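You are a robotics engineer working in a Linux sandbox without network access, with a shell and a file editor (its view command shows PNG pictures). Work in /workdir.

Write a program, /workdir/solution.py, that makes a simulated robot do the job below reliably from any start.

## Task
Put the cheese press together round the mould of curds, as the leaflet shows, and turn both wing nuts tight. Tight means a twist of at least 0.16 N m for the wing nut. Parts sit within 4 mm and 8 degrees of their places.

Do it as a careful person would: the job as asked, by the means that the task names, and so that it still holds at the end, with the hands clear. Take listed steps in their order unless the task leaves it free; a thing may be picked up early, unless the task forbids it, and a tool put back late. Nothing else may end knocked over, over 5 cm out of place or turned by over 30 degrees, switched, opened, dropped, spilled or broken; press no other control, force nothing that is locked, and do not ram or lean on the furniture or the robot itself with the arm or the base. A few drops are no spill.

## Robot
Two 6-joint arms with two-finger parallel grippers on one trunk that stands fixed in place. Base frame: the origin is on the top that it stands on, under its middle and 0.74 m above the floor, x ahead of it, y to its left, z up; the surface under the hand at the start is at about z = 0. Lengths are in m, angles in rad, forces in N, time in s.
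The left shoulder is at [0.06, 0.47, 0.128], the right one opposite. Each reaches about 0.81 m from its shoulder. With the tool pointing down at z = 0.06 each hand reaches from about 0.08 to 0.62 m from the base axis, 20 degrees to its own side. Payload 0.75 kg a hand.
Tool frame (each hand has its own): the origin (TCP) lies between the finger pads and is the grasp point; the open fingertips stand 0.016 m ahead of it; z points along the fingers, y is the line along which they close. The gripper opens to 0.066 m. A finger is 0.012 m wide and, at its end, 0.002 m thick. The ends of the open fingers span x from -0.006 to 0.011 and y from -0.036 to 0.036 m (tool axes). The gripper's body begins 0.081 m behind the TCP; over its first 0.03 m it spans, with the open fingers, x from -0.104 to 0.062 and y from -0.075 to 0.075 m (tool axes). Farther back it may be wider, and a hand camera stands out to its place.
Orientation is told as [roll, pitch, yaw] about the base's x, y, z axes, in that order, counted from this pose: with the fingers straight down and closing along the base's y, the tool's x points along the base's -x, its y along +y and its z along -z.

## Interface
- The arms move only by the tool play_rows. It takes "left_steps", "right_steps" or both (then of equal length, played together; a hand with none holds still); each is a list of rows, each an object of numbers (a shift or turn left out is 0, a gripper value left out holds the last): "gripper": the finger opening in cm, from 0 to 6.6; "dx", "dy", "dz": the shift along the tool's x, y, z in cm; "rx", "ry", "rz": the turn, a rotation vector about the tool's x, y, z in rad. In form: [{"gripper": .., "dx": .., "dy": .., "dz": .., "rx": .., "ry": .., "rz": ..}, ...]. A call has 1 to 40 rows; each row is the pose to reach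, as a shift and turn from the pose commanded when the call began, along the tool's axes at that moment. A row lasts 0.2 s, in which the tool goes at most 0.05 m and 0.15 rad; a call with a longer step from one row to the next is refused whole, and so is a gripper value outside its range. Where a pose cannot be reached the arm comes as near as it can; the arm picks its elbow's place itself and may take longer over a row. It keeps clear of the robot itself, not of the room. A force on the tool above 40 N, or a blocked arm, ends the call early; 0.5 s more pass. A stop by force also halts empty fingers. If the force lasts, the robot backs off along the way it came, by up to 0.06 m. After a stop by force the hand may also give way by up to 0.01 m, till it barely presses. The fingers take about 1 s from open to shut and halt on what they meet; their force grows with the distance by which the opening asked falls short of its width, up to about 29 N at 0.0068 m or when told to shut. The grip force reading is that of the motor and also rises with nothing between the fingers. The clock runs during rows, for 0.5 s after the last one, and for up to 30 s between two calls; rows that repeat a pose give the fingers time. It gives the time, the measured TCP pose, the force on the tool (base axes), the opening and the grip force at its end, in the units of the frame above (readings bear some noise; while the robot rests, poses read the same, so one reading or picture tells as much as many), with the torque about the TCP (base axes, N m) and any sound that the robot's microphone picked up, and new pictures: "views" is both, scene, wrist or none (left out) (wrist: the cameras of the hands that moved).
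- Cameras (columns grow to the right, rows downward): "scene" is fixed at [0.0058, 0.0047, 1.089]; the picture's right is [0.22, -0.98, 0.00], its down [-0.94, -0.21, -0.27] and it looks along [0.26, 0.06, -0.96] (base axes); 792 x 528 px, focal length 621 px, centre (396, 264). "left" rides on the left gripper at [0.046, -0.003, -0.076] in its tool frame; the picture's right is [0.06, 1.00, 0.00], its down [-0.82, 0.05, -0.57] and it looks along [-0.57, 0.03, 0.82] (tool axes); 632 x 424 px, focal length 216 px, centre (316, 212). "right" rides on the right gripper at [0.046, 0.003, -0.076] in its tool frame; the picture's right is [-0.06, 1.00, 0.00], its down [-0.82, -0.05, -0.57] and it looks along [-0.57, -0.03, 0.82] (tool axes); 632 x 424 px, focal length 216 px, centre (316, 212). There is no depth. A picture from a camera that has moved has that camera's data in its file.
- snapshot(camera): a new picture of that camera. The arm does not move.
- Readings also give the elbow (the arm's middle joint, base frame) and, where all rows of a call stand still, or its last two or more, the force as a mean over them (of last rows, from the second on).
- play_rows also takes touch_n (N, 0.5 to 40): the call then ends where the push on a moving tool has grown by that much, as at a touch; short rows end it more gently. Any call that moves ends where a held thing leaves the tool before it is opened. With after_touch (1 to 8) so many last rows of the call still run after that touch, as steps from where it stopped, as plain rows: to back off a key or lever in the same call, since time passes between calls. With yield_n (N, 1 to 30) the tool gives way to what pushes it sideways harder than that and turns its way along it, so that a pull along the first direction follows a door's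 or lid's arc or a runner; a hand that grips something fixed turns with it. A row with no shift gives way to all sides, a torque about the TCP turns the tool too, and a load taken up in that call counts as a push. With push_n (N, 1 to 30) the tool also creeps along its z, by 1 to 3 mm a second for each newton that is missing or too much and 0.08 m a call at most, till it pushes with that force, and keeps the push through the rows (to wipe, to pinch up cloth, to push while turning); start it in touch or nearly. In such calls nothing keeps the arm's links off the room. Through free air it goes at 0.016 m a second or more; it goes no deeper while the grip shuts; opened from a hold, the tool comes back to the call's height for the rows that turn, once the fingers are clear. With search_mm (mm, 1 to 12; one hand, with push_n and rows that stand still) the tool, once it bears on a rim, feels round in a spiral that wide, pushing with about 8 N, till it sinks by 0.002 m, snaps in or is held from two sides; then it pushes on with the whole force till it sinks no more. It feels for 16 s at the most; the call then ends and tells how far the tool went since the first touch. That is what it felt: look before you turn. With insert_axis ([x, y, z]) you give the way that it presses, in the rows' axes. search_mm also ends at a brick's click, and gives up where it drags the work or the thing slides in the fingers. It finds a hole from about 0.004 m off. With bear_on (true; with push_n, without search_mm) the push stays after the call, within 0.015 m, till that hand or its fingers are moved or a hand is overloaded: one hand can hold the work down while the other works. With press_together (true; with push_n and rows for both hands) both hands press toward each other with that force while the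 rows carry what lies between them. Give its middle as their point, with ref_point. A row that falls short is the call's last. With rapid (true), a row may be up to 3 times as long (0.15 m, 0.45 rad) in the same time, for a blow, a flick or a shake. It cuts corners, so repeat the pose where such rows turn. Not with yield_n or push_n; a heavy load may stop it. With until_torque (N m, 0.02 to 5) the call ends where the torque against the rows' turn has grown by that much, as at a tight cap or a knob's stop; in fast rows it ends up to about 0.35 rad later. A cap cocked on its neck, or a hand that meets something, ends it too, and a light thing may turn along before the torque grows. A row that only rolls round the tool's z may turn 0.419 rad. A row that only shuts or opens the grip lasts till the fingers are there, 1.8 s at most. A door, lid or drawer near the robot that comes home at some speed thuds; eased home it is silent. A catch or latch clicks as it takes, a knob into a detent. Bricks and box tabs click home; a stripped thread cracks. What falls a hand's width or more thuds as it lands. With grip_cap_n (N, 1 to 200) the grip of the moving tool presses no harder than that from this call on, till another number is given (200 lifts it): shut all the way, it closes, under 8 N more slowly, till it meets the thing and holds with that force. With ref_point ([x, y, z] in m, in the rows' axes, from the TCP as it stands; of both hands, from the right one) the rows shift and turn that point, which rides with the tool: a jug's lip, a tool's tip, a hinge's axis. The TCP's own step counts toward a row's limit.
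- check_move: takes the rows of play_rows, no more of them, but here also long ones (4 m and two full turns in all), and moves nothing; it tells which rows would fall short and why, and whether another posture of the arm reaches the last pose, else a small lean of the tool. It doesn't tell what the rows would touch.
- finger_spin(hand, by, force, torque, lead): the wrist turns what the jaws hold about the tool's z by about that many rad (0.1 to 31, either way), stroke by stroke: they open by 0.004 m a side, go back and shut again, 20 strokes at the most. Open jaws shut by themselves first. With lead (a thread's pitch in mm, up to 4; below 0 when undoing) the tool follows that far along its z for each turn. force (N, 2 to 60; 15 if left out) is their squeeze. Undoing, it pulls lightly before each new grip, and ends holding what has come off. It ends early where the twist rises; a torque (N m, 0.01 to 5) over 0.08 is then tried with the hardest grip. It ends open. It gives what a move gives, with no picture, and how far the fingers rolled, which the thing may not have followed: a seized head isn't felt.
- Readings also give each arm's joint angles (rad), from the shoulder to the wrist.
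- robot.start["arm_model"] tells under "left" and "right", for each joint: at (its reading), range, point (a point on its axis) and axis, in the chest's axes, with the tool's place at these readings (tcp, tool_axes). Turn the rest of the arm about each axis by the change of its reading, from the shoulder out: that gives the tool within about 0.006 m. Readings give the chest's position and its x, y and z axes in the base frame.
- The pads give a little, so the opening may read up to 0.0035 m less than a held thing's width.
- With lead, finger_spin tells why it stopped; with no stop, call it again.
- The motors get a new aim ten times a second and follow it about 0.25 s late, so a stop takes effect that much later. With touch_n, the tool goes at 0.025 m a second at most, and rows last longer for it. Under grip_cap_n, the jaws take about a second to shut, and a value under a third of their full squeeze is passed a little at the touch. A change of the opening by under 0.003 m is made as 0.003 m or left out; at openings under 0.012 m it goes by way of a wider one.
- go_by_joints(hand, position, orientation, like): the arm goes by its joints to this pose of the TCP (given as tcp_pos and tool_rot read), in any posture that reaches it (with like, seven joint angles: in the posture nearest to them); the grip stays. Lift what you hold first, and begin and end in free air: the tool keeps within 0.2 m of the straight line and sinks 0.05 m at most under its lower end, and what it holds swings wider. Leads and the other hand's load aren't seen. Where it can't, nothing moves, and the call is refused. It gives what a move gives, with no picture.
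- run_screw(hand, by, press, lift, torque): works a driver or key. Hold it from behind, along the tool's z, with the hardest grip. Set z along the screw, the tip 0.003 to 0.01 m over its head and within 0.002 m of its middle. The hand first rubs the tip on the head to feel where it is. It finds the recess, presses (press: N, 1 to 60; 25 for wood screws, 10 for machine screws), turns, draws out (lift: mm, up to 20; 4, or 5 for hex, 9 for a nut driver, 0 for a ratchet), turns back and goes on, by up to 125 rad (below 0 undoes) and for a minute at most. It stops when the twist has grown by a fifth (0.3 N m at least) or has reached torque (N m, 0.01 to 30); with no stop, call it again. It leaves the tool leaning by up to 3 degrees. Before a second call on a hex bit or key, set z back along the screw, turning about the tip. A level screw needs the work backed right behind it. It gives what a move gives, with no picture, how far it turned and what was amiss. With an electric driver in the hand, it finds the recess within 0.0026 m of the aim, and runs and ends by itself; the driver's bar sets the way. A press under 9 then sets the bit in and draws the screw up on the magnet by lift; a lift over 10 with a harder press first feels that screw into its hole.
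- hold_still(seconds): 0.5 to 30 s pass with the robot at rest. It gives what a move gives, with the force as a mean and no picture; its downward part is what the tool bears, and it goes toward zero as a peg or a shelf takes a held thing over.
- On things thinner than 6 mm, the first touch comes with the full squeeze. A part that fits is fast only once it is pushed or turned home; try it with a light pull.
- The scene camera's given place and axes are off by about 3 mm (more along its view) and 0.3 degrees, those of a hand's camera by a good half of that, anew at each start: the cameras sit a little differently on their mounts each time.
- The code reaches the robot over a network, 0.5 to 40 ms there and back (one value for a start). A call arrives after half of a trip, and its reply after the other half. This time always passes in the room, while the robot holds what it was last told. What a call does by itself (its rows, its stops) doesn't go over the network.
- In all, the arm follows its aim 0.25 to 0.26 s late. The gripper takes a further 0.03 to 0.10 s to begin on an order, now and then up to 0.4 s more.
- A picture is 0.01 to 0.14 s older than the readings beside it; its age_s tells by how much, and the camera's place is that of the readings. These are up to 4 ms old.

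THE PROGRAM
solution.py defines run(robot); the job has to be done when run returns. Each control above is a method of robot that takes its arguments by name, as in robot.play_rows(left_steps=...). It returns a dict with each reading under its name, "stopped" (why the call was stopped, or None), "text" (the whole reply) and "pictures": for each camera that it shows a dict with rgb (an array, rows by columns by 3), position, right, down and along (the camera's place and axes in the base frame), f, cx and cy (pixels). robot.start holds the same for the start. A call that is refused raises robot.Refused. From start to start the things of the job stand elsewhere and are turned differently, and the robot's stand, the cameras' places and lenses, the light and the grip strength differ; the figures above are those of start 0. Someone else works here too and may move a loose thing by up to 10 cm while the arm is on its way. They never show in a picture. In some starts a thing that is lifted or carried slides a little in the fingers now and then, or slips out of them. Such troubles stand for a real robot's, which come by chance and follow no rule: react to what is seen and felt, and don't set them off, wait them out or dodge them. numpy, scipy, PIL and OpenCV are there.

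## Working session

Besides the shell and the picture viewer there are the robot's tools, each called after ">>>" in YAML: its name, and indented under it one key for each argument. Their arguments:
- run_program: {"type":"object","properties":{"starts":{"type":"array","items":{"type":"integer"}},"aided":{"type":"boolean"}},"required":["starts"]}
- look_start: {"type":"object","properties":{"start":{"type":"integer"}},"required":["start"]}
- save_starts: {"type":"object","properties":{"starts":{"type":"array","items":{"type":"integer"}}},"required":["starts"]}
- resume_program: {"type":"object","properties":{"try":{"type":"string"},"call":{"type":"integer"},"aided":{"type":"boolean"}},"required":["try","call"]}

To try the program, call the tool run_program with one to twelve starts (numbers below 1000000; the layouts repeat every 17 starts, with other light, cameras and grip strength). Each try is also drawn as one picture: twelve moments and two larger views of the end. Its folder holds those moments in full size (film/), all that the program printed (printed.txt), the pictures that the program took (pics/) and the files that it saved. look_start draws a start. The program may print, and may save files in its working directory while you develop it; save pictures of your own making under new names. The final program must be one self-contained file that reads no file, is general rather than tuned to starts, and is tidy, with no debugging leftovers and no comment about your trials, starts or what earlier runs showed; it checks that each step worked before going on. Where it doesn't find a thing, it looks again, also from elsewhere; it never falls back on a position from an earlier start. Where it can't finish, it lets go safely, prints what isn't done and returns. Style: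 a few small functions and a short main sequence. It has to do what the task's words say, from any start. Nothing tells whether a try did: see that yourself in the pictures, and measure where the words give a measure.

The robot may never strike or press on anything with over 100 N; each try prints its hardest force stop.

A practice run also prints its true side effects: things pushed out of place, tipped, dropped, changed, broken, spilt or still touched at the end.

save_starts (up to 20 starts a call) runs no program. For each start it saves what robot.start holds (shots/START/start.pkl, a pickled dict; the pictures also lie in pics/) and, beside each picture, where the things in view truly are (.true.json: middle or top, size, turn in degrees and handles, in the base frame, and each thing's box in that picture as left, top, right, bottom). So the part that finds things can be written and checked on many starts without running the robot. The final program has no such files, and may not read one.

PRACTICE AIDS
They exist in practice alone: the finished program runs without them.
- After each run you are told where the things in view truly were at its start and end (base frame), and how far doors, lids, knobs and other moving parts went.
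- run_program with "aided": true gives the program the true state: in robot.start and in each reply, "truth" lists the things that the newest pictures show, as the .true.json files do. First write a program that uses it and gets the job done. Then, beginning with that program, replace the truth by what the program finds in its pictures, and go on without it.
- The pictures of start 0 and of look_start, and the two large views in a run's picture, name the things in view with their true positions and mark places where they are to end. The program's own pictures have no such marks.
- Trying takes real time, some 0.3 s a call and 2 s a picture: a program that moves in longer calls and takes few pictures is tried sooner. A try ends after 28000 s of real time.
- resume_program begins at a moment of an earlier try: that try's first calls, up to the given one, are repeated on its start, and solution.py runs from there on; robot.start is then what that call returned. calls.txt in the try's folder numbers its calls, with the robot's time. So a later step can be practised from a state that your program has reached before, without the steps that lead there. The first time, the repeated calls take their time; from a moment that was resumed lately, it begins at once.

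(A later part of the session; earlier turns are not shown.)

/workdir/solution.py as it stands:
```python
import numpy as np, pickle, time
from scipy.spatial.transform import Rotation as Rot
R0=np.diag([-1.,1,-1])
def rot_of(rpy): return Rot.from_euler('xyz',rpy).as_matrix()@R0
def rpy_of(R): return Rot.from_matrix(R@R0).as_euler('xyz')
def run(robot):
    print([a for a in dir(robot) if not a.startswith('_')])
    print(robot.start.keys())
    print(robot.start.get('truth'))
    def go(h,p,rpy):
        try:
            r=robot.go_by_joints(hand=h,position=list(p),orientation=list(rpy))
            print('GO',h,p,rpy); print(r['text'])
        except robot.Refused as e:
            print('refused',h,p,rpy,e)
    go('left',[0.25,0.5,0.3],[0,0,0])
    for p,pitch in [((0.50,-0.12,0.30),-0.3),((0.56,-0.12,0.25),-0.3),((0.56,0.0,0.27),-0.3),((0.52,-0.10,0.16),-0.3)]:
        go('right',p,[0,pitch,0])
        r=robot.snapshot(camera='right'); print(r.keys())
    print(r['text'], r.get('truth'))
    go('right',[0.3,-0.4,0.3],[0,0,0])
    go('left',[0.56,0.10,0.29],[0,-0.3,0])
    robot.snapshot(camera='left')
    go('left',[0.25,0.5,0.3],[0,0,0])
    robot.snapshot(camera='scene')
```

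```bash
cd /workdir; ls runs/002_start0 runs/002_start0/*/; cat runs/002_start0/calls.txt; cut -c1-250 runs/002_start0/printed.txt | grep -E "GO|refused|dict_keys|^\[|right_tcp|right_tool" | head -40
```

```text
runs/002_start0:
calls.txt
film
film.png
pics
printed.txt
solution.py

runs/002_start0/film/:
00_0s.png
01_0s.png
02_5s.png
03_5s.png
04_5s.png
05_5s.png
06_6s.png
07_6s.png
08_6s.png
09_6s.png
10_6s.png
11_6s.png

runs/002_start0/pics/:
000_left.json
000_left.png
000_right.json
000_right.png
000_scene.json
000_scene.png
003_right.json
003_right.png
005_right.json
005_right.png
007_right.json
007_right.png
009_right.json
009_right.png
013_left.json
013_left.png
015_scene.json
015_scene.png
1 1.7 s go_by_joints
2 1.8 s snapshot
3 1.9 s snapshot
4 2.0 s snapshot
5 3.0 s go_by_joints
6 3.1 s snapshot
7 5.0 s go_by_joints
8 5.1 s snapshot
9 5.8 s go_by_joints
10 5.9 s snapshot
['Refused', 'start']
dict_keys(['stopped', 'text', 'clock', 'left_tcp_pos', 'left_tool_rot', 'left_ft_force', 'left_torque', 'left_finger_gap', 'left_gripper_force', 'left_joint angles', 'left_elbow', 'right_tcp_pos', 'right_tool_rot', 'right_ft_force', 'right_torque', '
[{'name': 'cheese press base', 'centre': [0.403, 0.064, 0.1], 'size': [0.224, 0.144, 0.199], 'yaw': -2.0, 'tilt': 0, 'foot_top_z': [0.0, 0.199]}, {'name': 'drip tray', 'centre': [0.453, 0.24, 0.007], 'size': [0.126, 0.126, 0.013], 'yaw': -72.0, 'tilt
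GO left [0.25, 0.5, 0.3] [0, 0, 0]
right_tcp_pos: [0.3421, -0.0766, 0.2207]
right_tool_rot: [-0.016, 0.018, 0.012]
refused right (0.5, -0.12, 0.3) [0, -0.3, 0] it found no way there; nothing moved
dict_keys(['stopped', 'text', 'taken', 'truth', 'pictures'])
refused right (0.56, -0.12, 0.25) [0, -0.3, 0] it found no way there; nothing moved
dict_keys(['stopped', 'text', 'taken', 'truth', 'pictures'])
refused right (0.56, 0.0, 0.27) [0, -0.3, 0] it found no way there; nothing moved
dict_keys(['stopped', 'text', 'taken', 'truth', 'pictures'])
GO right (0.52, -0.1, 0.16) [0, -0.3, 0]
right_tcp_pos: [0.5188, -0.1047, 0.1479]
right_tool_rot: [-0.019, -0.269, -0.005]
dict_keys(['stopped', 'text', 'taken', 'truth', 'pictures'])
GO right [0.3, -0.4, 0.3] [0, 0, 0]
right_tcp_pos: [0.3025, -0.398, 0.296]
right_tool_rot: [-0.007, 0.012, 0.002]
refused left [0.56, 0.1, 0.29] [0, -0.3, 0] it found no way there; nothing moved
GO left [0.25, 0.5, 0.3] [0, 0, 0]
right_tcp_pos: [0.3022, -0.398, 0.2957]
right_tool_rot: [-0.007, 0.012, 0.002]
```

```bash
cd /workdir; python3 -c "
from PIL import Image
im=Image.open('runs/002_start0/pics/009_right.png').rotate(180); im=im.resize((632*2,424*2),Image.LANCZOS); im.save('v/a.png')
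"
```

```text
(no output)
```

View /workdir/v/a.png

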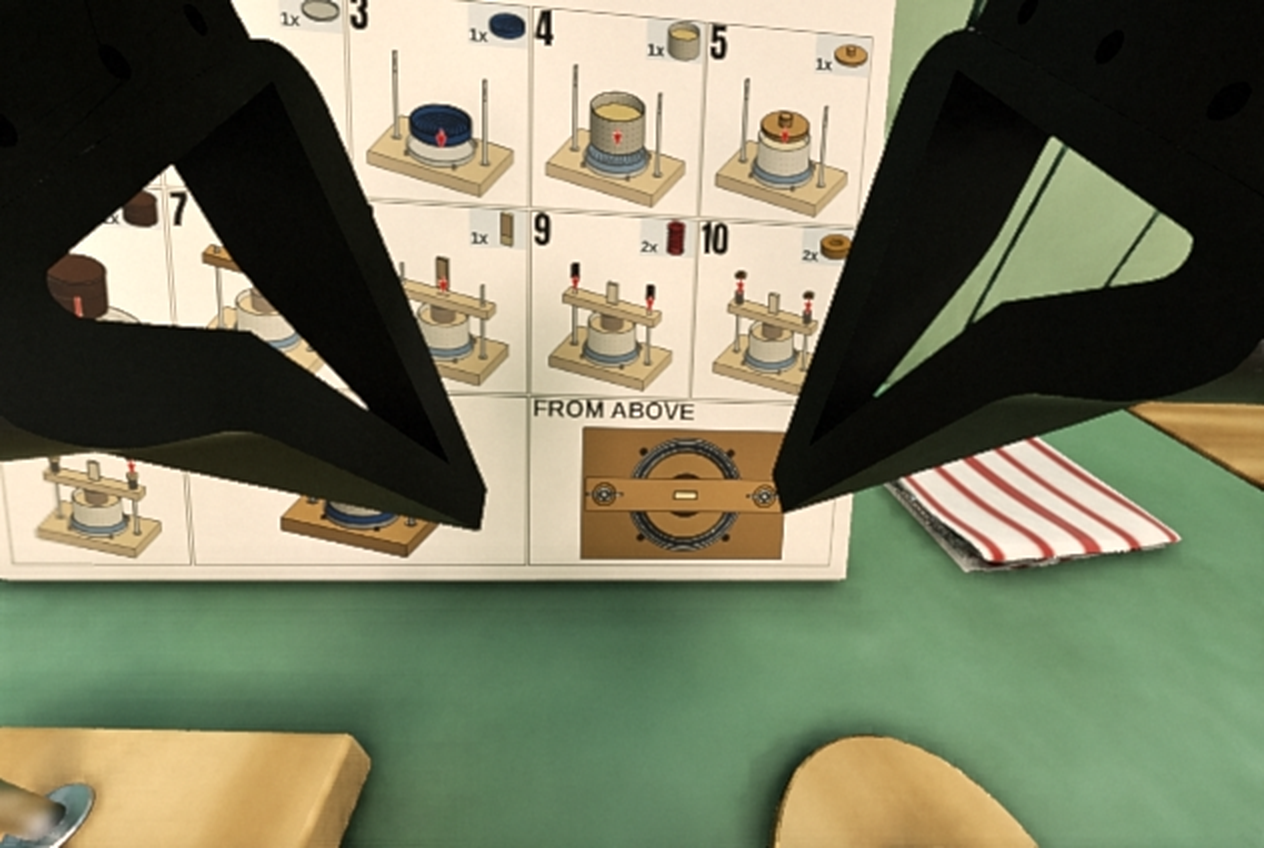

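```bash
cd /workdir; cat > lay.py <<'EOF'
import json, numpy as np
def things(s):
    T={}
    for c in ['scene','left','right']:
        for t in json.load(open(f'shots/{s}/pics/000_{c}.true.json'))['things']:
            T[(t['name'],tuple(t['centre']))]=t
    return list(T.values())
if __name__=='__main__':
  for s in range(17):
    T=things(s)
    b=[t for t in T if 'base' in t['name']][0]
    c=np.array(b['centre'][:2]); a=np.radians(b['yaw']); u=np.array([np.cos(a),np.sin(a)])
    L=np.array([.06,.47]);R=np.array([.06,-.47])
    f=lambda p:'L%.3f R%.3f'%(np.linalg.norm(p-L),np.linalg.norm(p-R))
    worst=max((min(np.linalg.norm(np.array(t['centre'][:2])-S) for S in (L,R)),t['name']) for t in T if t['name'] not in('leaflet','cheese press base','dairy towel','garden cabbage'))
    near=min((min(np.linalg.norm(np.array(t['centre'][:2])-S) for S in (L,R)),t['name']) for t in T)
    print(s,c,b['yaw'],'centre',f(c),'| rod',f(c+.09*u),'| rod',f(c-.09*u), 'far part %.3f %s'%worst, 'near %.3f %s'%near)
  for z in (0,.03,.06,.1,.15,.18,.2,.22,.25): print(z,[round(np.sqrt(.605**2-(z+.2*np.cos(t)-.128)**2)+.2*np.sin(t),3) for t in np.radians([0,10,20,30,45,60,90])])
EOF
python3 lay.py; python3 -c "
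import pickle
for s in (0,1,5):
  d=pickle.load(open(f'shots/{s}/start.pkl','rb')); print(d['arm_model']['left']['point'][:2], d['chest position'], [(k,v['f'],v['rgb'].shape) for k,v in d['pictures'].items()])
"
```

```text
0 [0.403 0.064] -2.0 centre L0.531 R0.635 | rod L0.596 R0.685 | rod L0.476 R0.594 far part 0.536 press spring near 0.221 brass collar
1 [ 0.486 -0.084] 79.0 centre L0.699 R0.575 | rod L0.643 R0.649 | rod L0.761 R0.506 far part 0.547 press spring near 0.188 pusher block
2 [ 0.311 -0.083] -89.0 centre L0.607 R0.461 | rod L0.691 R0.390 | rod L0.526 R0.538 far part 0.629 wing nut near 0.175 curd mould
3 [0.312 0.038] -179.0 centre L0.500 R0.567 | rod L0.463 R0.532 | rod L0.550 R0.614 far part 0.539 wooden follower near 0.187 press spring
4 [0.377 0.032] -89.0 centre L0.541 R0.594 | rod L0.617 R0.521 | rod L0.470 R0.671 far part 0.637 wooden follower near 0.170 wing nut
5 [0.268 0.017] -90.0 centre L0.498 R0.530 | rod L0.581 R0.448 | rod L0.418 R0.613 far part 0.575 wooden follower near 0.189 draining dish
6 [ 0.405 -0.042] -3.0 centre L0.617 R0.550 | rod L0.675 R0.607 | rod L0.568 R0.502 far part 0.505 drip tray near 0.212 brass collar
7 [ 0.346 -0.06 ] -92.0 centre L0.602 R0.500 | rod L0.681 R0.427 | rod L0.527 R0.578 far part 0.595 curd mould near 0.192 press spring
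8 [ 0.326 -0.056] 171.0 centre L0.589 R0.492 | rod L0.542 R0.463 | rod L0.646 R0.535 far part 0.517 drip tray near 0.136 wing nut
9 [ 0.436 -0.062] 12.0 centre L0.651 R0.555 | rod L0.692 R0.630 | rod L0.621 R0.484 far part 0.484 wooden follower near 0.181 wing nut
10 [0.392 0.048] -4.0 centre L0.537 R0.615 | rod L0.601 R0.663 | rod L0.481 R0.578 far part 0.513 wooden follower near 0.145 brass collar
11 [ 0.423 -0.028] 40.0 centre L0.616 R0.572 | rod L0.617 R0.661 | rod L0.629 R0.484 far part 0.482 wooden follower near 0.179 wing nut
12 [0.415 0.076] 175.0 centre L0.530 R0.651 | rod L0.469 R0.614 | rod L0.599 R0.698 far part 0.530 wooden follower near 0.206 brass collar
13 [0.232 0.035] -92.0 centre L0.468 R0.533 | rod L0.551 R0.448 | rod L0.387 R0.620 far part 0.498 press spring near 0.157 wing nut
14 [0.205 0.041] -97.0 centre L0.453 R0.531 | rod L0.535 R0.442 | rod L0.374 R0.620 far part 0.545 pressure bar near 0.171 wing nut
15 [0.379 0.015] -95.0 centre L0.556 R0.581 | rod L0.627 R0.503 | rod L0.490 R0.661 far part 0.526 wing nut near 0.275 press spring
16 [ 0.325 -0.003] -91.0 centre L0.542 R0.537 | rod L0.622 R0.460 | rod L0.467 R0.617 far part 0.610 curd mould near 0.196 brass collar
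0 [np.float64(0.601), np.float64(0.636), np.float64(0.67), np.float64(0.703), np.float64(0.746), np.float64(0.778), np.float64(0.791)]
0.03 [np.float64(0.596), np.float64(0.632), np.float64(0.667), np.float64(0.7), np.float64(0.745), np.float64(0.778), np.float64(0.797)]
0.06 [np.float64(0.59), np.float64(0.626), np.float64(0.661), np.float64(0.696), np.float64(0.742), np.float64(0.777), np.float64(0.801)]
0.1 [np.float64(0.58), np.float64(0.616), np.float64(0.652), np.float64(0.687), np.float64(0.736), np.float64(0.774), np.float64(0.804)]
0.15 [np.float64(0.563), np.float64(0.599), np.float64(0.636), np.float64(0.673), np.float64(0.724), np.float64(0.766), np.float64(0.805)]
0.18 [np.float64(0.55), np.float64(0.586), np.float64(0.624), np.float64(0.662), np.float64(0.715), np.float64(0.759), np.float64(0.803)]
0.2 [np.float64(0.54), np.float64(0.577), np.float64(0.615), np.float64(0.653), np.float64(0.708), np.float64(0.753), np.float64(0.801)]
0.22 [np.float64(0.53), np.float64(0.566), np.float64(0.605), np.float64(0.644), np.float64(0.7), np.float64(0.747), np.float64(0.798)]
0.25 [np.float64(0.512), np.float64(0.549), np.float64(0.588), np.float64(0.628), np.float64(0.686), np.float64(0.736), np.float64(0.793)]
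[[0.06, 0.47, -0.048], [0.06, 0.47, 0.0]] [-0.0001, -0.0002, 0.1281] [('scene', 621.2, (528, 792, 3)), ('right', 216.4, (424, 632, 3)), ('left', 216.4, (424, 632, 3))]
[[0.06, 0.47, -0.048], [0.06, 0.47, 0.0]] [0.0001, -0.0001, 0.1282] [('scene', 594.6, (528, 792, 3)), ('right', 216.4, (424, 632, 3)), ('left', 216.4, (424, 632, 3))]
[[0.06, 0.47, -0.048], [0.06, 0.47, 0.0]] [0.0003, 0.0001, 0.128] [('scene', 554.5, (528, 792, 3)), ('right', 216.4, (424, 632, 3)), ('left', 216.4, (424, 632, 3))]
```

```bash
cd /workdir; mkdir -p dev; cat > dev/kin.py <<'EOF'
import numpy as np, pickle, time
from scipy.spatial.transform import Rotation as Rot
R0=np.diag([-1.,1,-1])
Z=np.array([0,0,1.])
def rot_of(rpy): return Rot.from_euler('xyz',rpy).as_matrix()@R0
def rpy_of(R): return Rot.from_matrix(R@R0).as_euler('xyz')
def rv(v): return Rot.from_rotvec(v).as_matrix()
def logr(R): return Rot.from_matrix(R).as_rotvec()
def down(yaw,tilt=0.): return rv(Z*yaw)@rv([0,-tilt,0])@R0
SH={'left':np.array([.06,.47,.128]),'right':np.array([.06,-.47,.128])}
def azim(h,p): return np.arctan2(p[1]-SH[h][1],p[0]-SH[h][0])
class Kin:
    def __init__(s,m):
        I=[0,1,3,4,5,6]
        s.at=np.array(m['at'])[I]; s.pt=np.array(m['point'])[I]+[0,0,.128]; s.ax=np.array(m['axis'])[I]
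        s.ax/=np.linalg.norm(s.ax,axis=1)[:,None]
        s.rng=np.array(m['range'])[I]; s.tcp=np.array(m['tcp'])+[0,0,.128]; s.R=Rot.from_matrix(np.array(m['tool_axes']).T).as_matrix()
    def fk(s,q,full=False):
        R=np.eye(3);t=np.zeros(3);P=[];A=[]
        for j in range(6):
            P.append(R@s.pt[j]+t);A.append(R@s.ax[j])
            Rj=rv(s.ax[j]*(q[j]-s.at[j])); t=t+R@(s.pt[j]-Rj@s.pt[j]); R=R@Rj
        p=R@s.tcp+t
        if full: return p,R@s.R,np.array(P),np.array(A)
        return p,R@s.R
    def jac(s,q):
        p,R,P,A=s.fk(q,True)
        return np.vstack([np.cross(A,p-P).T,A.T])
    def ik(s,p,R,q):
        q=np.array(q,float)
        for _ in range(40):
            pp,RR=s.fk(q); e=np.r_[p-pp,logr(R@RR.T)]
            if np.abs(e).max()<1e-6: break
            J=s.jac(q); d=np.linalg.solve(J.T@J+1e-5*np.eye(6),J.T@e); q+=d*min(1,.4/np.abs(d).max())
        return q,np.abs(e).max()
def q_of(r,h): return np.array(r[h+'_joint angles'])[[0,1,3,4,5,6]]
class Arm:
    def __init__(s,robot,h,log):
        s.robot=robot;s.h=h;s.log=log;s.r=robot.start
        s.p,s.R=s.read()
    def read(s): return np.array(s.r[s.h+'_tcp_pos']),rot_of(s.r[s.h+'_tool_rot'])
    def keep(s,r,tag=''):
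        s.r=r; s.log.append(dict(tag=tag,h=s.h,cp=s.p.copy(),cR=s.R.copy(),r={k:v for k,v in r.items() if k not in('pictures',)}))
    def joints(s,p,R):
        r=s.robot.go_by_joints(hand=s.h,position=[float(x) for x in p],orientation=[float(x) for x in rpy_of(R)])
        s.p,s.R=np.array(p,float),R; s.keep(r,'joints'); return r
    def move(s,p=None,R=None,grip=None,step=.04,hold=0,tag='',**kw):
        p=s.p if p is None else np.array(p,float); R=s.R if R is None else R
        d=s.R.T@(p-s.p); w=logr(s.R.T@R)
        n=int(max(1,np.ceil(np.linalg.norm(d)/step),np.ceil(np.linalg.norm(w)/.14)))
        rows=[]
        for i in list(range(1,n+1))+[n]*hold:
            a=d*i/n*100;b=w*i/n
            row=dict(zip(['dx','dy','dz','rx','ry','rz'],map(float,np.r_[a,b])))
            if grip is not None: row['gripper']=grip*100
            rows.append(row)
        r=s.robot.play_rows(**{s.h+'_steps':rows},**kw)
        s.p,s.R=p,R; s.keep(r,tag)
        if r['stopped']: print('STOP',r['stopped'])
        return r
    def snap(s,tag=''):
        r=s.robot.snapshot(camera=s.h); pic=r['pictures'][s.h]
        s.log.append(dict(tag=tag,h=s.h,pic=pic,truth=r.get('truth'),r={k:v for k,v in s.r.items() if k!='pictures'})); return pic
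EOF
cat > dev/e1.py <<'EOF'
def run(robot):
    log=[]
    A={h:Arm(robot,h,log) for h in SH}
    T=robot.start['truth']
    for h,a in A.items():
        p,_=a.read(); a.move(p+[0,0,.06])
        a.joints([.25,SH[h][1],.28],down(0))
    for t in T:
        if t['name'] in('leaflet','dairy towel','cheese press base'): continue
        c=np.array(t['centre']); top=t['foot_top_z'][1]
        h=min(SH,key=lambda h:np.linalg.norm(c[:2]-SH[h][:2])); a=A[h]
        yaw=azim(h,c); u=np.array([np.cos(yaw),np.sin(yaw),0])
        a.move([*a.p[:2],.25]); a.joints([c[0],c[1],.2],down(yaw))
        hs=[.1,.045,.025] 
        for dz in hs:
            a.move([c[0],c[1],top+dz]); a.snap(t['name'])
        if t['size'][0]<.05:
            a.move(np.array([c[0],c[1],top+.03])-u*.03,down(yaw,.3)); a.snap(t['name'])
            a.move([c[0],c[1],top+.05],down(yaw+1.2)); a.move([c[0],c[1],top+.025]); a.snap(t['name'])
        a.move([c[0],c[1],.2]); a.joints([.25,SH[h][1],.28],down(0))
    a=A['left']; c=np.array([.313,.067,.2]); yaw=azim('left',c); u=np.array([np.cos(yaw),np.sin(yaw),0])
    a.joints(c+[0,0,.06],down(yaw)); a.snap('rod')
    a.move(c+[0,0,.015]); a.snap('rod')
    a.move(c+[0,0,.03]-u*.04); a.move(c+[0,0,-.02]-u*.03,down(yaw,.5)); a.snap('rod')
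    a.move(c+[0,0,-.03]-u*.02,down(yaw,.9)); a.snap('rod')
    a.move(c+[0,0,.05]-u*.08,down(yaw)); a.joints([.25,SH['left'][1],.28],down(0))
    log.append(dict(tag='scene',pic=robot.snapshot(camera='scene')['pictures']['scene']))
    pickle.dump(log,open('log.pkl','wb'))
EOF
cat dev/kin.py dev/e1.py > solution.py
```

```text
(no output)
```

>>> run_program:
  starts: [0]
  aided: true

```text
start 0: the program ran to its end; ended at 163 s after 186 calls; force stops 0; side effects: none; picture: runs/003_start0/film.png
truly, at the start (base frame, m): cheese press base middle [0.403, 0.064, 0.1], turned -2.0 degrees; drip tray middle [0.453, 0.24, 0.007], turned -72.0 degrees; draining dish middle [0.222, 0.278, 0.011], turned -42.0 degrees; curd mould middle [0.354, -0.346, 0.035], turned 22.0 degrees; wooden follower middle [0.465, -0.198, 0.015], turned -154.0 degrees; pusher block middle [0.073, -0.169, 0.017], turned 125.0 degrees; pressure bar middle [0.213, -0.013, 0.01], turned -100.0 degrees; pressure gauge middle [0.405, 0.375, 0.036], turned -90.0 degrees; press spring middle [0.336, 0.482, 0.015], turned -72.0 degrees; brass collar middle [0.28, 0.445, 0.004], turned -169.0 degrees; press spring middle [0.414, -0.068, 0.015], turned 82.0 degrees; brass collar middle [0.08, -0.07, 0.004], turned -104.0 degrees; wing nut middle [0.115, 0.049, 0.008], turned -165.0 degrees; wing nut middle [0.217, -0.264, 0.008], turned -19.0 degrees; leaflet middle [0.684, -0.017, 0.133], turned -90.0 degrees
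truly, at the end (base frame, m): cheese press base middle [0.403, 0.064, 0.1], turned -2.0 degrees; drip tray middle [0.453, 0.24, 0.007], turned -72.0 degrees; draining dish middle [0.222, 0.278, 0.011], turned -42.0 degrees; curd mould middle [0.354, -0.346, 0.035], turned 22.0 degrees; wooden follower middle [0.465, -0.198, 0.015], turned -154.0 degrees; pusher block middle [0.073, -0.169, 0.017], turned 125.0 degrees; pressure bar middle [0.213, -0.013, 0.01], turned -100.0 degrees; pressure gauge middle [0.405, 0.375, 0.036], turned -90.0 degrees; press spring middle [0.336, 0.482, 0.015], turned -72.0 degrees; brass collar middle [0.28, 0.445, 0.004], turned -169.0 degrees; press spring middle [0.414, -0.068, 0.015], turned 82.0 degrees; brass collar middle [0.08, -0.07, 0.004], turned -104.0 degrees; wing nut middle [0.115, 0.049, 0.008], turned -165.0 degrees; wing nut middle [0.217, -0.264, 0.008], turned -19.0 degrees
```

```bash
cd /workdir; ls runs/003_start0; cat runs/003_start0/printed.txt | head; cat > sheet.py <<'EOF'
from PIL import Image, ImageDraw
import numpy as np
def sheet(ims,path,cols=4,labels=None):
    ims=[Image.fromarray(i) if isinstance(i,np.ndarray) else i for i in ims]
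    w=max(i.size[0] for i in ims);h=max(i.size[1] for i in ims)
    S=Image.new('RGB',(w*min(cols,len(ims)),h*((len(ims)+cols-1)//cols)))
    for k,i in enumerate(ims):
        S.paste(i,((k%cols)*w,(k//cols)*h))
        if labels: ImageDraw.Draw(S).text(((k%cols)*w+3,(k//cols)*h+3),str(labels[k]),fill=(255,255,0))
    S.save(path)
def crop(rgb,box,z):
    im=Image.fromarray(rgb).crop(box); return im.resize((int(im.size[0]*z),int(im.size[1]*z)),Image.BICUBIC)
EOF
python3 -c "
import pickle
from sheet import *
L=[e for e in pickle.load(open('runs/003_start0/log.pkl','rb')) if 'pic' in e]
print([(i,e['tag']) for i,e in enumerate(L)])
I=[1,4,7,10,16,18,20,21]
sheet([crop(L[i]['pic']['rgb'],(156,20,476,280),1.25) for i in I],'v/a.png',4,I)
"
```

```text
calls.txt
film
film.png
log.pkl
pics
printed.txt
solution.py
[(0, 'drip tray'), (1, 'drip tray'), (2, 'drip tray'), (3, 'draining dish'), (4, 'draining dish'), (5, 'draining dish'), (6, 'curd mould'), (7, 'curd mould'), (8, 'curd mould'), (9, 'wooden follower'), (10, 'wooden follower'), (11, 'wooden follower'), (12, 'pusher block'), (13, 'pusher block'), (14, 'pusher block'), (15, 'pusher block'), (16, 'pusher block'), (17, 'pressure bar'), (18, 'pressure bar'), (19, 'pressure bar'), (20, 'pressure gauge'), (21, 'pressure gauge'), (22, 'pressure gauge'), (23, 'pressure gauge'), (24, 'pressure gauge'), (25, 'press spring'), (26, 'press spring'), (27, 'press spring'), (28, 'press spring'), (29, 'press spring'), (30, 'brass collar'), (31, 'brass collar'), (32, 'brass collar'), (33, 'brass collar'), (34, 'brass collar'), (35, 'press spring'), (36, 'press spring'), (37, 'press spring'), (38, 'press spring'), (39, 'press spring'), (40, 'brass collar'), (41, 'brass collar'), (42, 'brass collar'), (43, 'brass collar'), (44, 'brass collar'),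 (45, 'wing nut'), (46, 'wing nut'), (47, 'wing nut'), (48, 'wing nut'), (49, 'wing nut'), (50, 'wing nut'), (51, 'wing nut'), (52, 'wing nut'), (53, 'wing nut'), (54, 'wing nut'), (55, 'rod'), (56, 'rod'), (57, 'rod'), (58, 'rod'), (59, 'scene')]
```

View /workdir/v/a.png

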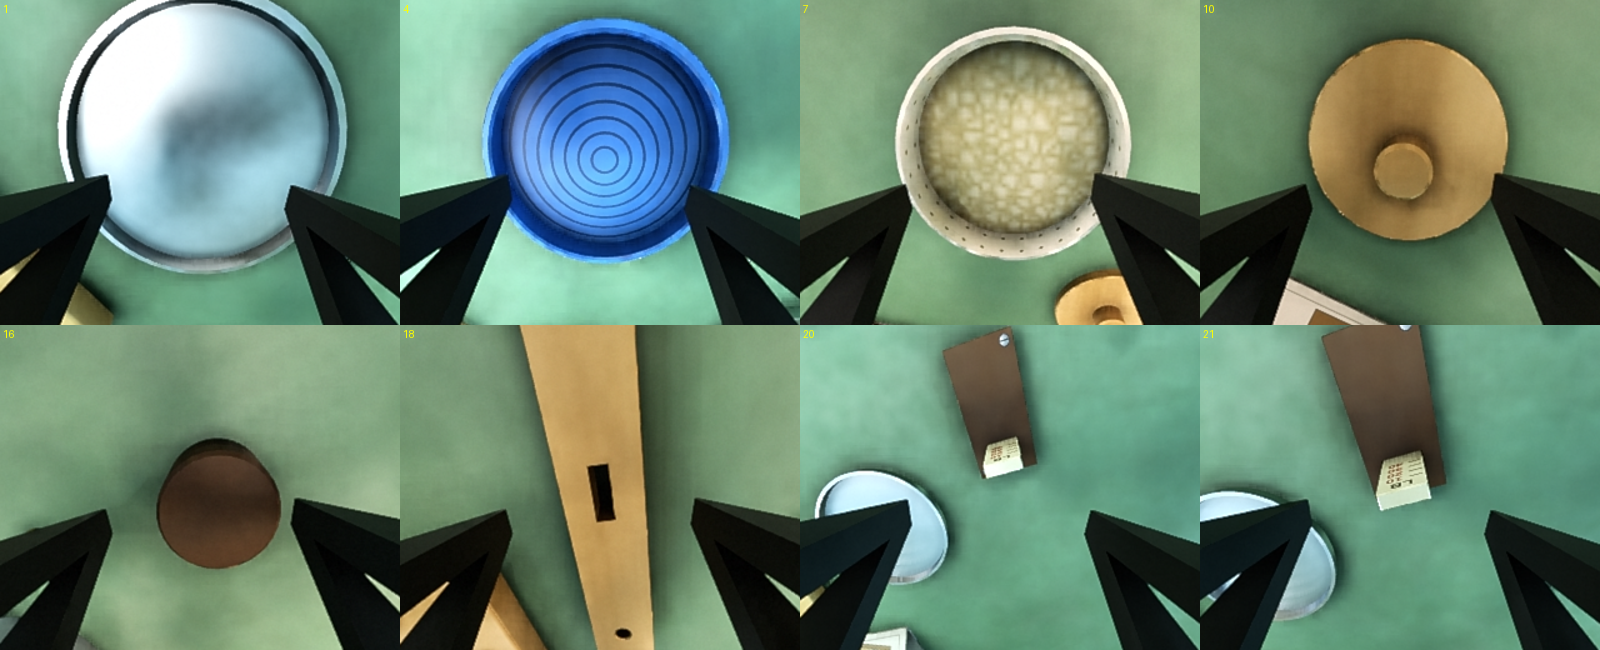

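```bash
cd /workdir; python3 -c "
import pickle
from sheet import *
L=[e for e in pickle.load(open('runs/003_start0/log.pkl','rb')) if 'pic' in e]
I=[22,23,27,28,32,33,47,48,49,52,53,54]
sheet([crop(L[i]['pic']['rgb'],(266,95,366,215),2.6) for i in I],'v/a.png',6,I)
I=[55,56,57,58]
sheet([crop(L[i]['pic']['rgb'],(236,0,396,260),2.4) for i in I],'v/b.png',4,I)
"
```

```text
(no output)
```

View /workdir/v/a.png

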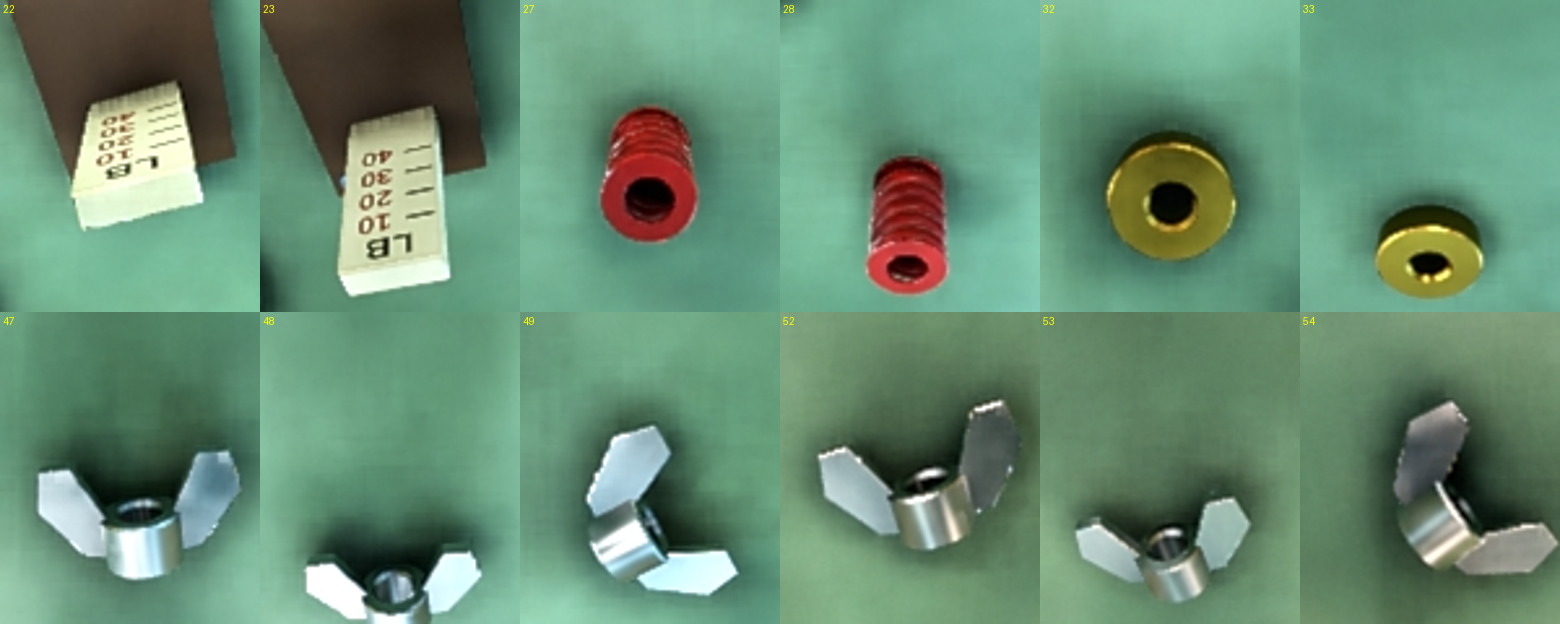

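View /workdir/v/b.png

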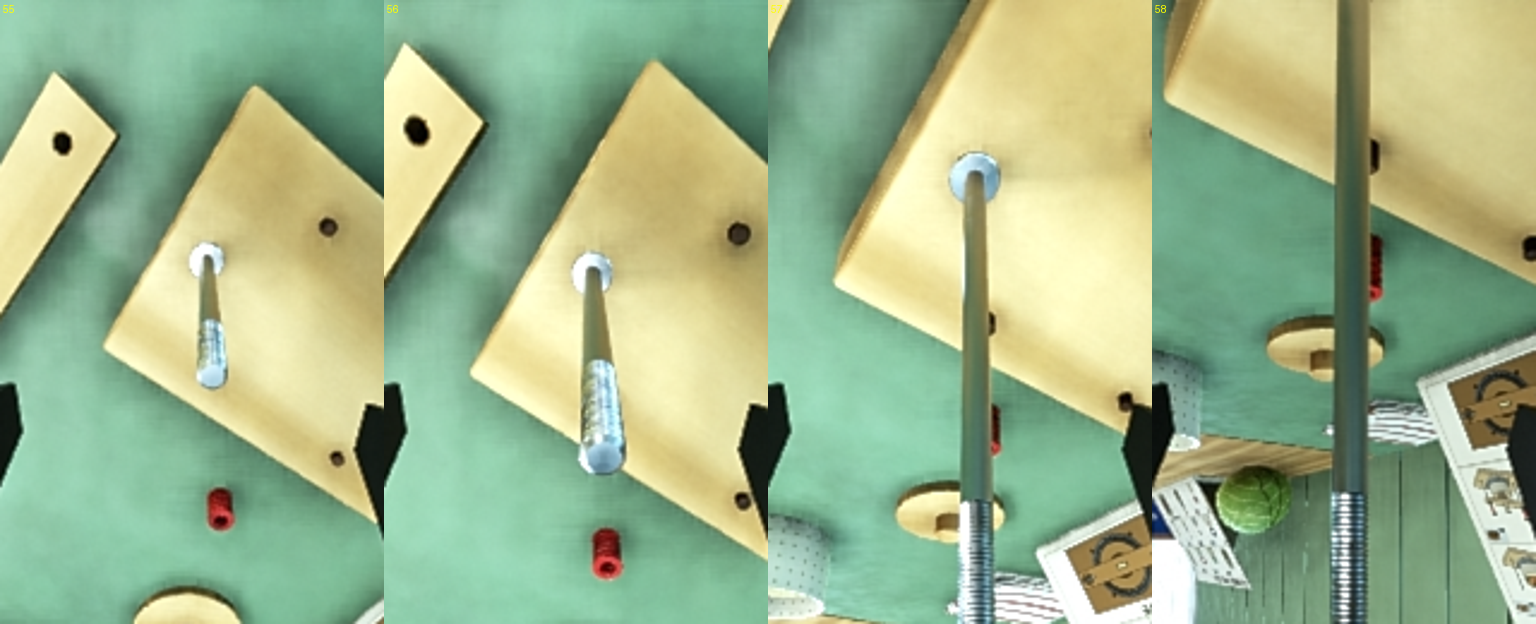

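```bash
cd /workdir; cat > an1.py <<'EOF'
import sys; sys.path.insert(0,'dev')
from kin import *
np.set_printoptions(precision=1,suppress=True,linewidth=200)
st=pickle.load(open('shots/0/start.pkl','rb'))
K={h:Kin(st['arm_model'][h]) for h in SH}
L=pickle.load(open('runs/003_start0/log.pkl','rb'))
last={}
n=0
for e in L:
    if 'cp' not in e: continue
    h=e['h']; q=q_of(e['r'],h); qc,err=K[h].ik(e['cp'],e['cR'],q)
    p,R=K[h].fk(q)
    dq=q-last.get(h,q); last[h]=q
    n+=1
    if n<45: print(h[0],e['tag'][:1].ljust(1),'r%.2f z%.2f'%(np.linalg.norm(p[:2]-SH[h][:2]),p[2]),'fk',1e3*(p-e['r'][h+'_tcp_pos']),'perr',1e3*(np.array(e['r'][h+'_tcp_pos'])-e['cp']),'qerr',1e3*(q-qc),''.join('+' if x>.002 else '-' if x<-.002 else '0' for x in dq),np.array(e['r'][h+'_ft_force']))
EOF
python3 an1.py
```

```text
l   r0.39 z0.28 fk [ 0.4  0.1 -0.5] perr [-1.5  0.8 -1.7] qerr [-0.9 -6.  15.7  2.  -8.  -0.1] 000000 [-8.7  6.3 -6.5]
l j r0.19 z0.28 fk [ 0.3 -0.2 -0. ] perr [ 2. -1. -2.] qerr [ 9.5 14.7 -2.6 -3.   1.5  6.2] --+--- [ 5.  -1.6  5.7]
r   r0.48 z0.28 fk [ 0.1 -0.  -0.3] perr [-0.2 -0.8  2. ] qerr [-0.8 -0.1 -6.6  0.3  5.3 -1.5] 000000 [-8.4 -9.5 -5.6]
r j r0.19 z0.28 fk [0.  0.2 0.2] perr [ 0.6  1.4 -2.7] qerr [ 5.2  8.7  2.7  3.   1.4 -1.2] --+0-- [4.5 1.8 4.6]
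l   r0.19 z0.25 fk [-0.4 -0.2 -0. ] perr [ 1.  -1.  -1.6] qerr [ 9.5 11.2 -1.7 -3.   5.   4.2] 0-+0-0 [5.6 0.6 4.6]
l j r0.45 z0.19 fk [ 0.2  0.1 -0.1] perr [-2.3  2.9 -8.9] qerr [-4.3  8.4 17.5  2.   2.7 -1.1] ++-+-- [-10.2   6.9  -5.3]
l   r0.46 z0.11 fk [-0.1 -0.5  0.6] perr [ 0.7  0.9 -2.1] qerr [-2.3  8.  -7.4  2.   7.9 -1.1] +++0-0 [ 1.4 -0.7  3.6]
l   r0.46 z0.06 fk [-0.2 -0.5  0. ] perr [ 0.9 -0.2 -3. ] qerr [ -0.3  13.4 -11.2   2.    8.4   2.9] +++0-+ [1.7 0.1 3.4]
l   r0.46 z0.04 fk [-0.1 -0.4  0.3] perr [ 0.5 -0.1 -1.6] qerr [ -0.3   9.4 -10.9   2.   11.    2.9] 0++0-0 [ 2.3 -0.7  3.7]
l   r0.45 z0.18 fk [-0.3 -0.6 -0.2] perr [ -1.8   1.6 -20.1] qerr [-0.3 27.4 26.5  2.  -6.3  2.9] 0--0+0 [ 0.3  0.  -4.3]
l j r0.19 z0.28 fk [ 0.  -0.1  0.2] perr [ 2.2 -1.5 -2.2] qerr [10.5 12.7 -1.6 -2.  -0.5  4.2] --+-+0 [ 5.2 -2.6  4. ]
l   r0.19 z0.25 fk [-0.3 -0.3  0.3] perr [ 0.9 -1.1 -1.9] qerr [ 9.5 11.2 -1.7 -2.   5.   4.2] 0-+0-0 [ 6.2 -0.4  4.4]
l j r0.25 z0.20 fk [ 0.  -0.   0.4] perr [ 0.  2. -2.] qerr [-7.6  4.7  1.4  3.   7.4 -6. ] ++++-- [-1.   1.7  1.7]
l   r0.25 z0.13 fk [-0.2 -0.1 -0. ] perr [0.  1.7 4.8] qerr [ -3.6  -7.3 -10.5   0.   23.3  -6. ] +++--0 [ 1.1 -0.3  3.5]
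l   r0.25 z0.07 fk [ 0.2 -0.1 -0. ] perr [-0.3  1.6  1.8] qerr [-3.6 -5.3 -1.8  0.  10.6 -6. ] 0++0-0 [ 0.  -1.7  2.8]
l   r0.25 z0.05 fk [-0.4  0.4 -0.4] perr [-0.6  2.2  1.2] qerr [-3.6 -6.1  3.2  0.   9.4 -6. ] 0++0-0 [ 1.6 -0.7  4.2]
l   r0.25 z0.19 fk [0.  0.  0.4] perr [ -1.1   1.5 -11.1] qerr [-0.6 18.7 20.4  0.  -8.6 -2. ] +--0++ [-1.8 -1.1 -4.3]
l j r0.19 z0.27 fk [ 0.  -0.1  0. ] perr [-0.7 -0.7 -7.4] qerr [ 7.5 10.7 18.4 -3.  -1.5  4.2] ----++ [-0.4 -0.6 -5.4]
r   r0.19 z0.25 fk [ 0.2  0.2 -0.1] perr [-0.9  1.4 -0.1] qerr [ 5.2  6.2 -3.3  3.1  9.9 -1.2] 0-+0-0 [4.9 1.5 3.2]
r j r0.31 z0.19 fk [-0.2 -0.2 -0.1] perr [-4.3 -2.5 -5.7] qerr [-1.   0.2 19.5 -1.9  3.1  5.7] ++---+ [-5.3 -2.  -3.6]
r   r0.32 z0.17 fk [-0.  -0.  -0.1] perr [-2.8 -0.2 -0.9] qerr [ 4.  -3.6  7.2 -1.9  3.2  5.7] +++0-0 [ 0.  -1.   3.7]
r   r0.32 z0.11 fk [ 0.1 -0.2 -0.5] perr [-3.6 -0.3 -0.1] qerr [ 4.  -4.6  7.3 -1.9  6.   3.7] 0++0-0 [-0.9  0.4  3.5]
r   r0.32 z0.10 fk [ 0.4 -0.1  0.4] perr [-2.9  0.1 -0.3] qerr [ 4.  -3.   3.3 -1.9  6.6  3.7] 0++0-0 [0.1 0.6 3.2]
r   r0.31 z0.19 fk [-0.5 -0.  -0. ] perr [ -4.6  -2.  -12.2] qerr [-1.  10.2 30.5  2.1 -5.9  0.7] ---++- [ 0.4  0.6 -3.4]
r j r0.19 z0.28 fk [-0.1 -0.3  0.2] perr [ 2.5  0.7 -2.3] qerr [ 0.2 12.7 -1.3  2.  -1.6 -6.2] --+0+- [4.1 1.  3.8]
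r   r0.19 z0.25 fk [-0.1 -0.  -0.3] perr [ 0.1 -0.1 -1.4] qerr [-2.8 11.2 -1.3  2.1  7.9 -4.2] --+0-0 [4.6 1.7 3.6]
r j r0.48 z0.19 fk [-0.  -0.1  0.4] perr [-2.5 -2.3 -8.5] qerr [-1.3  3.4 21.7  0.1 -0.3  3.7] ++-0-+ [-10.3  -6.7  -3.6]
r   r0.49 z0.13 fk [ 0.2 -0.3  0.1] perr [-1.1 -1.  -2.5] qerr [-1.3  4.5  0.6  0.1  6.7  2.7] 0++0-0 [0.9 1.1 2.1]
r   r0.49 z0.07 fk [-0.3  0.4 -0. ] perr [-1.5 -0.7 -4.5] qerr [0.7 7.9 2.5 2.1 2.4 2.7] +++0-0 [0.3 0.2 2.4]
r   r0.49 z0.05 fk [ 0.1  0.5 -0. ] perr [-1.  -0.3 -3.2] qerr [ 0.7  8.9 -4.   2.1  5.9  2.7] 0++0-0 [1.4 0.3 4.5]
r   r0.49 z0.18 fk [0.  0.  0.4] perr [ -1.6  -1.8 -20.9] qerr [-1.3 23.4 30.6  0.1 -8.3  3.7] ---0+0 [ 0.4  0.1 -3.9]
r j r0.19 z0.28 fk [-0.1  0.2  0. ] perr [ 1.7  0.6 -2.3] qerr [ 2.2 10.7  0.7  2.  -0.6 -4.2] --+0+- [3.7 0.8 3.4]
r   r0.19 z0.25 fk [ 0.2  0.2 -0.3] perr [-0.3  0.8 -1.8] qerr [ 3.2 10.2  0.7  2.1  5.9 -4.2] 0-+0-0 [5.7 1.  3.1]
r j r0.30 z0.19 fk [ 0.  -0.1 -0. ] perr [ 1.4 -4.6 -6. ] qerr [-5.5  0.2 20.1  0.1 -0.5  5.8] ++-0-+ [ 0.5 -6.9 -3.1]
r   r0.30 z0.13 fk [ 0.3 -0.1 -0.1] perr [-0.2 -1.  -0.8] qerr [-0.5  1.9  1.1  0.1  3.8  5.7] +++0-0 [-0.9  0.9  3.3]
r   r0.30 z0.08 fk [-0.3  0.  -0. ] perr [-0.2 -0.2  0. ] qerr [ 1.5  3.7 -4.1  0.1  7.2  3.7] +++0-0 [-0.8  0.7  3.6]
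r   r0.30 z0.06 fk [-0.   0.2  0.1] perr [-0.5 -1.2 -0.3] qerr [1.5 0.4 0.5 0.1 3.9 3.7] 0++0-0 [ 0.6 -0.3  4.1]
r   r0.27 z0.06 fk [ 0.  -0.1 -0.1] perr [ 1.1 -1.1 -4.9] qerr [-3.4 20.5 -2.6 -1.9  3.9  0.8] --+0-- [ 0.8  6.2 -1. ]
r   r0.30 z0.08 fk [ 0.   0.2 -0.3] perr [ 0.3 -6.2 -4.9] qerr [-3.7 -1.4 21.8  2.9 -8.  13.1] 0+-++- [ 0.5 -6.9 -0.8]
r   r0.30 z0.06 fk [-0.5  0.2 -0. ] perr [-1.   0.  -2.6] qerr [ 3.3  8.5  0.4  2.9 -4.4  6. ] +++0-- [1.  1.  3.4]
r   r0.30 z0.19 fk [-0.1 -0.2  0.2] perr [ -0.9  -1.1 -11.9] qerr [ 1.3 21.3 18.   2.8 -7.9  6.5] ---0+0 [-0.4  0.4 -3.2]
r j r0.19 z0.28 fk [-0.2 -0.2 -0.2] perr [ 1.8  0.6 -2.6] qerr [  2.2  10.7   2.7   0.   -1.6 -13.2] --+0++ [5.3 0.9 3.9]
r   r0.19 z0.25 fk [ 0.1 -0.2  0.3] perr [-0.1 -0.1 -0.9] qerr [ -1.8   8.2  -3.3   0.1   7.9 -11.2] --+0-0 [5.  1.4 3.5]
r j r0.48 z0.19 fk [-0.3  0.   0.2] perr [-1.3 -2.3 -8.9] qerr [ 2.4  7.9 16.7 -1.9  1.2  3.7] ++-0-+ [ -3.6 -12.7  -4. ]
```

```bash
cd /workdir; cat > dev/e2.py <<'EOF'
def run(robot):
    log=[]
    np.set_printoptions(precision=1,suppress=True,linewidth=200)
    A={h:Arm(robot,h,log) for h in SH}
    K={h:Kin(robot.start['arm_model'][h]) for h in SH}
    a=A['right']; a.move(a.p+[0,0,.06]); a.joints([.25,-.47,.28],down(0))
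    a=A['left']; h='left'
    c=np.array([.33,.2,.2]); yaw=azim(h,c); R=down(yaw)
    a.joints(c,R)
    def show(t):
        q=q_of(a.r,h); qc,_=K[h].ik(a.p,a.R,q); p,RR=a.read()
        print(t,'t%.1f'%a.r['clock'],'cmd',1e3*(a.p-c),'p',1e3*(p-c),'rot',1e3*logr(RR@R.T),'qerr',1e3*(q-qc),np.array(a.r[h+'_ft_force']))
    show('j')
    for i in range(2): a.keep(robot.hold_still(seconds=2)); show('hold')
    a.move(); show('null')
    u=np.array([np.cos(yaw),np.sin(yaw),0]); v=np.cross(Z,u)
    for nm,d in(('z',-Z),('u',u),('v',v)):
        for s in [1]*6+[-1]*8+[1]*2:
            a.move(a.p+d*s*.003,tag=nm); show(nm); 
    a.keep(robot.hold_still(seconds=5)); show('hold')
    a.move([.33,.175,.1],down(-np.pi/2),grip=0); a.move([.33,.175,.022]); show('low')
    for i in range(8):
        a.move(a.p+[0,-.01,0],step=.005); show('push')
        print([t['centre']+[t['yaw']] for t in robot.snapshot(camera='left')['truth'] if 'base' in t['name']])
        if abs(a.r['left_ft_force'][1])>22: break
    a.move(a.p+[0,.04,0]); a.move(a.p+[0,0,.1])
    pickle.dump(log,open('log.pkl','wb'))
EOF
cat dev/kin.py dev/e2.py > solution.py
```

```text
(no output)
```

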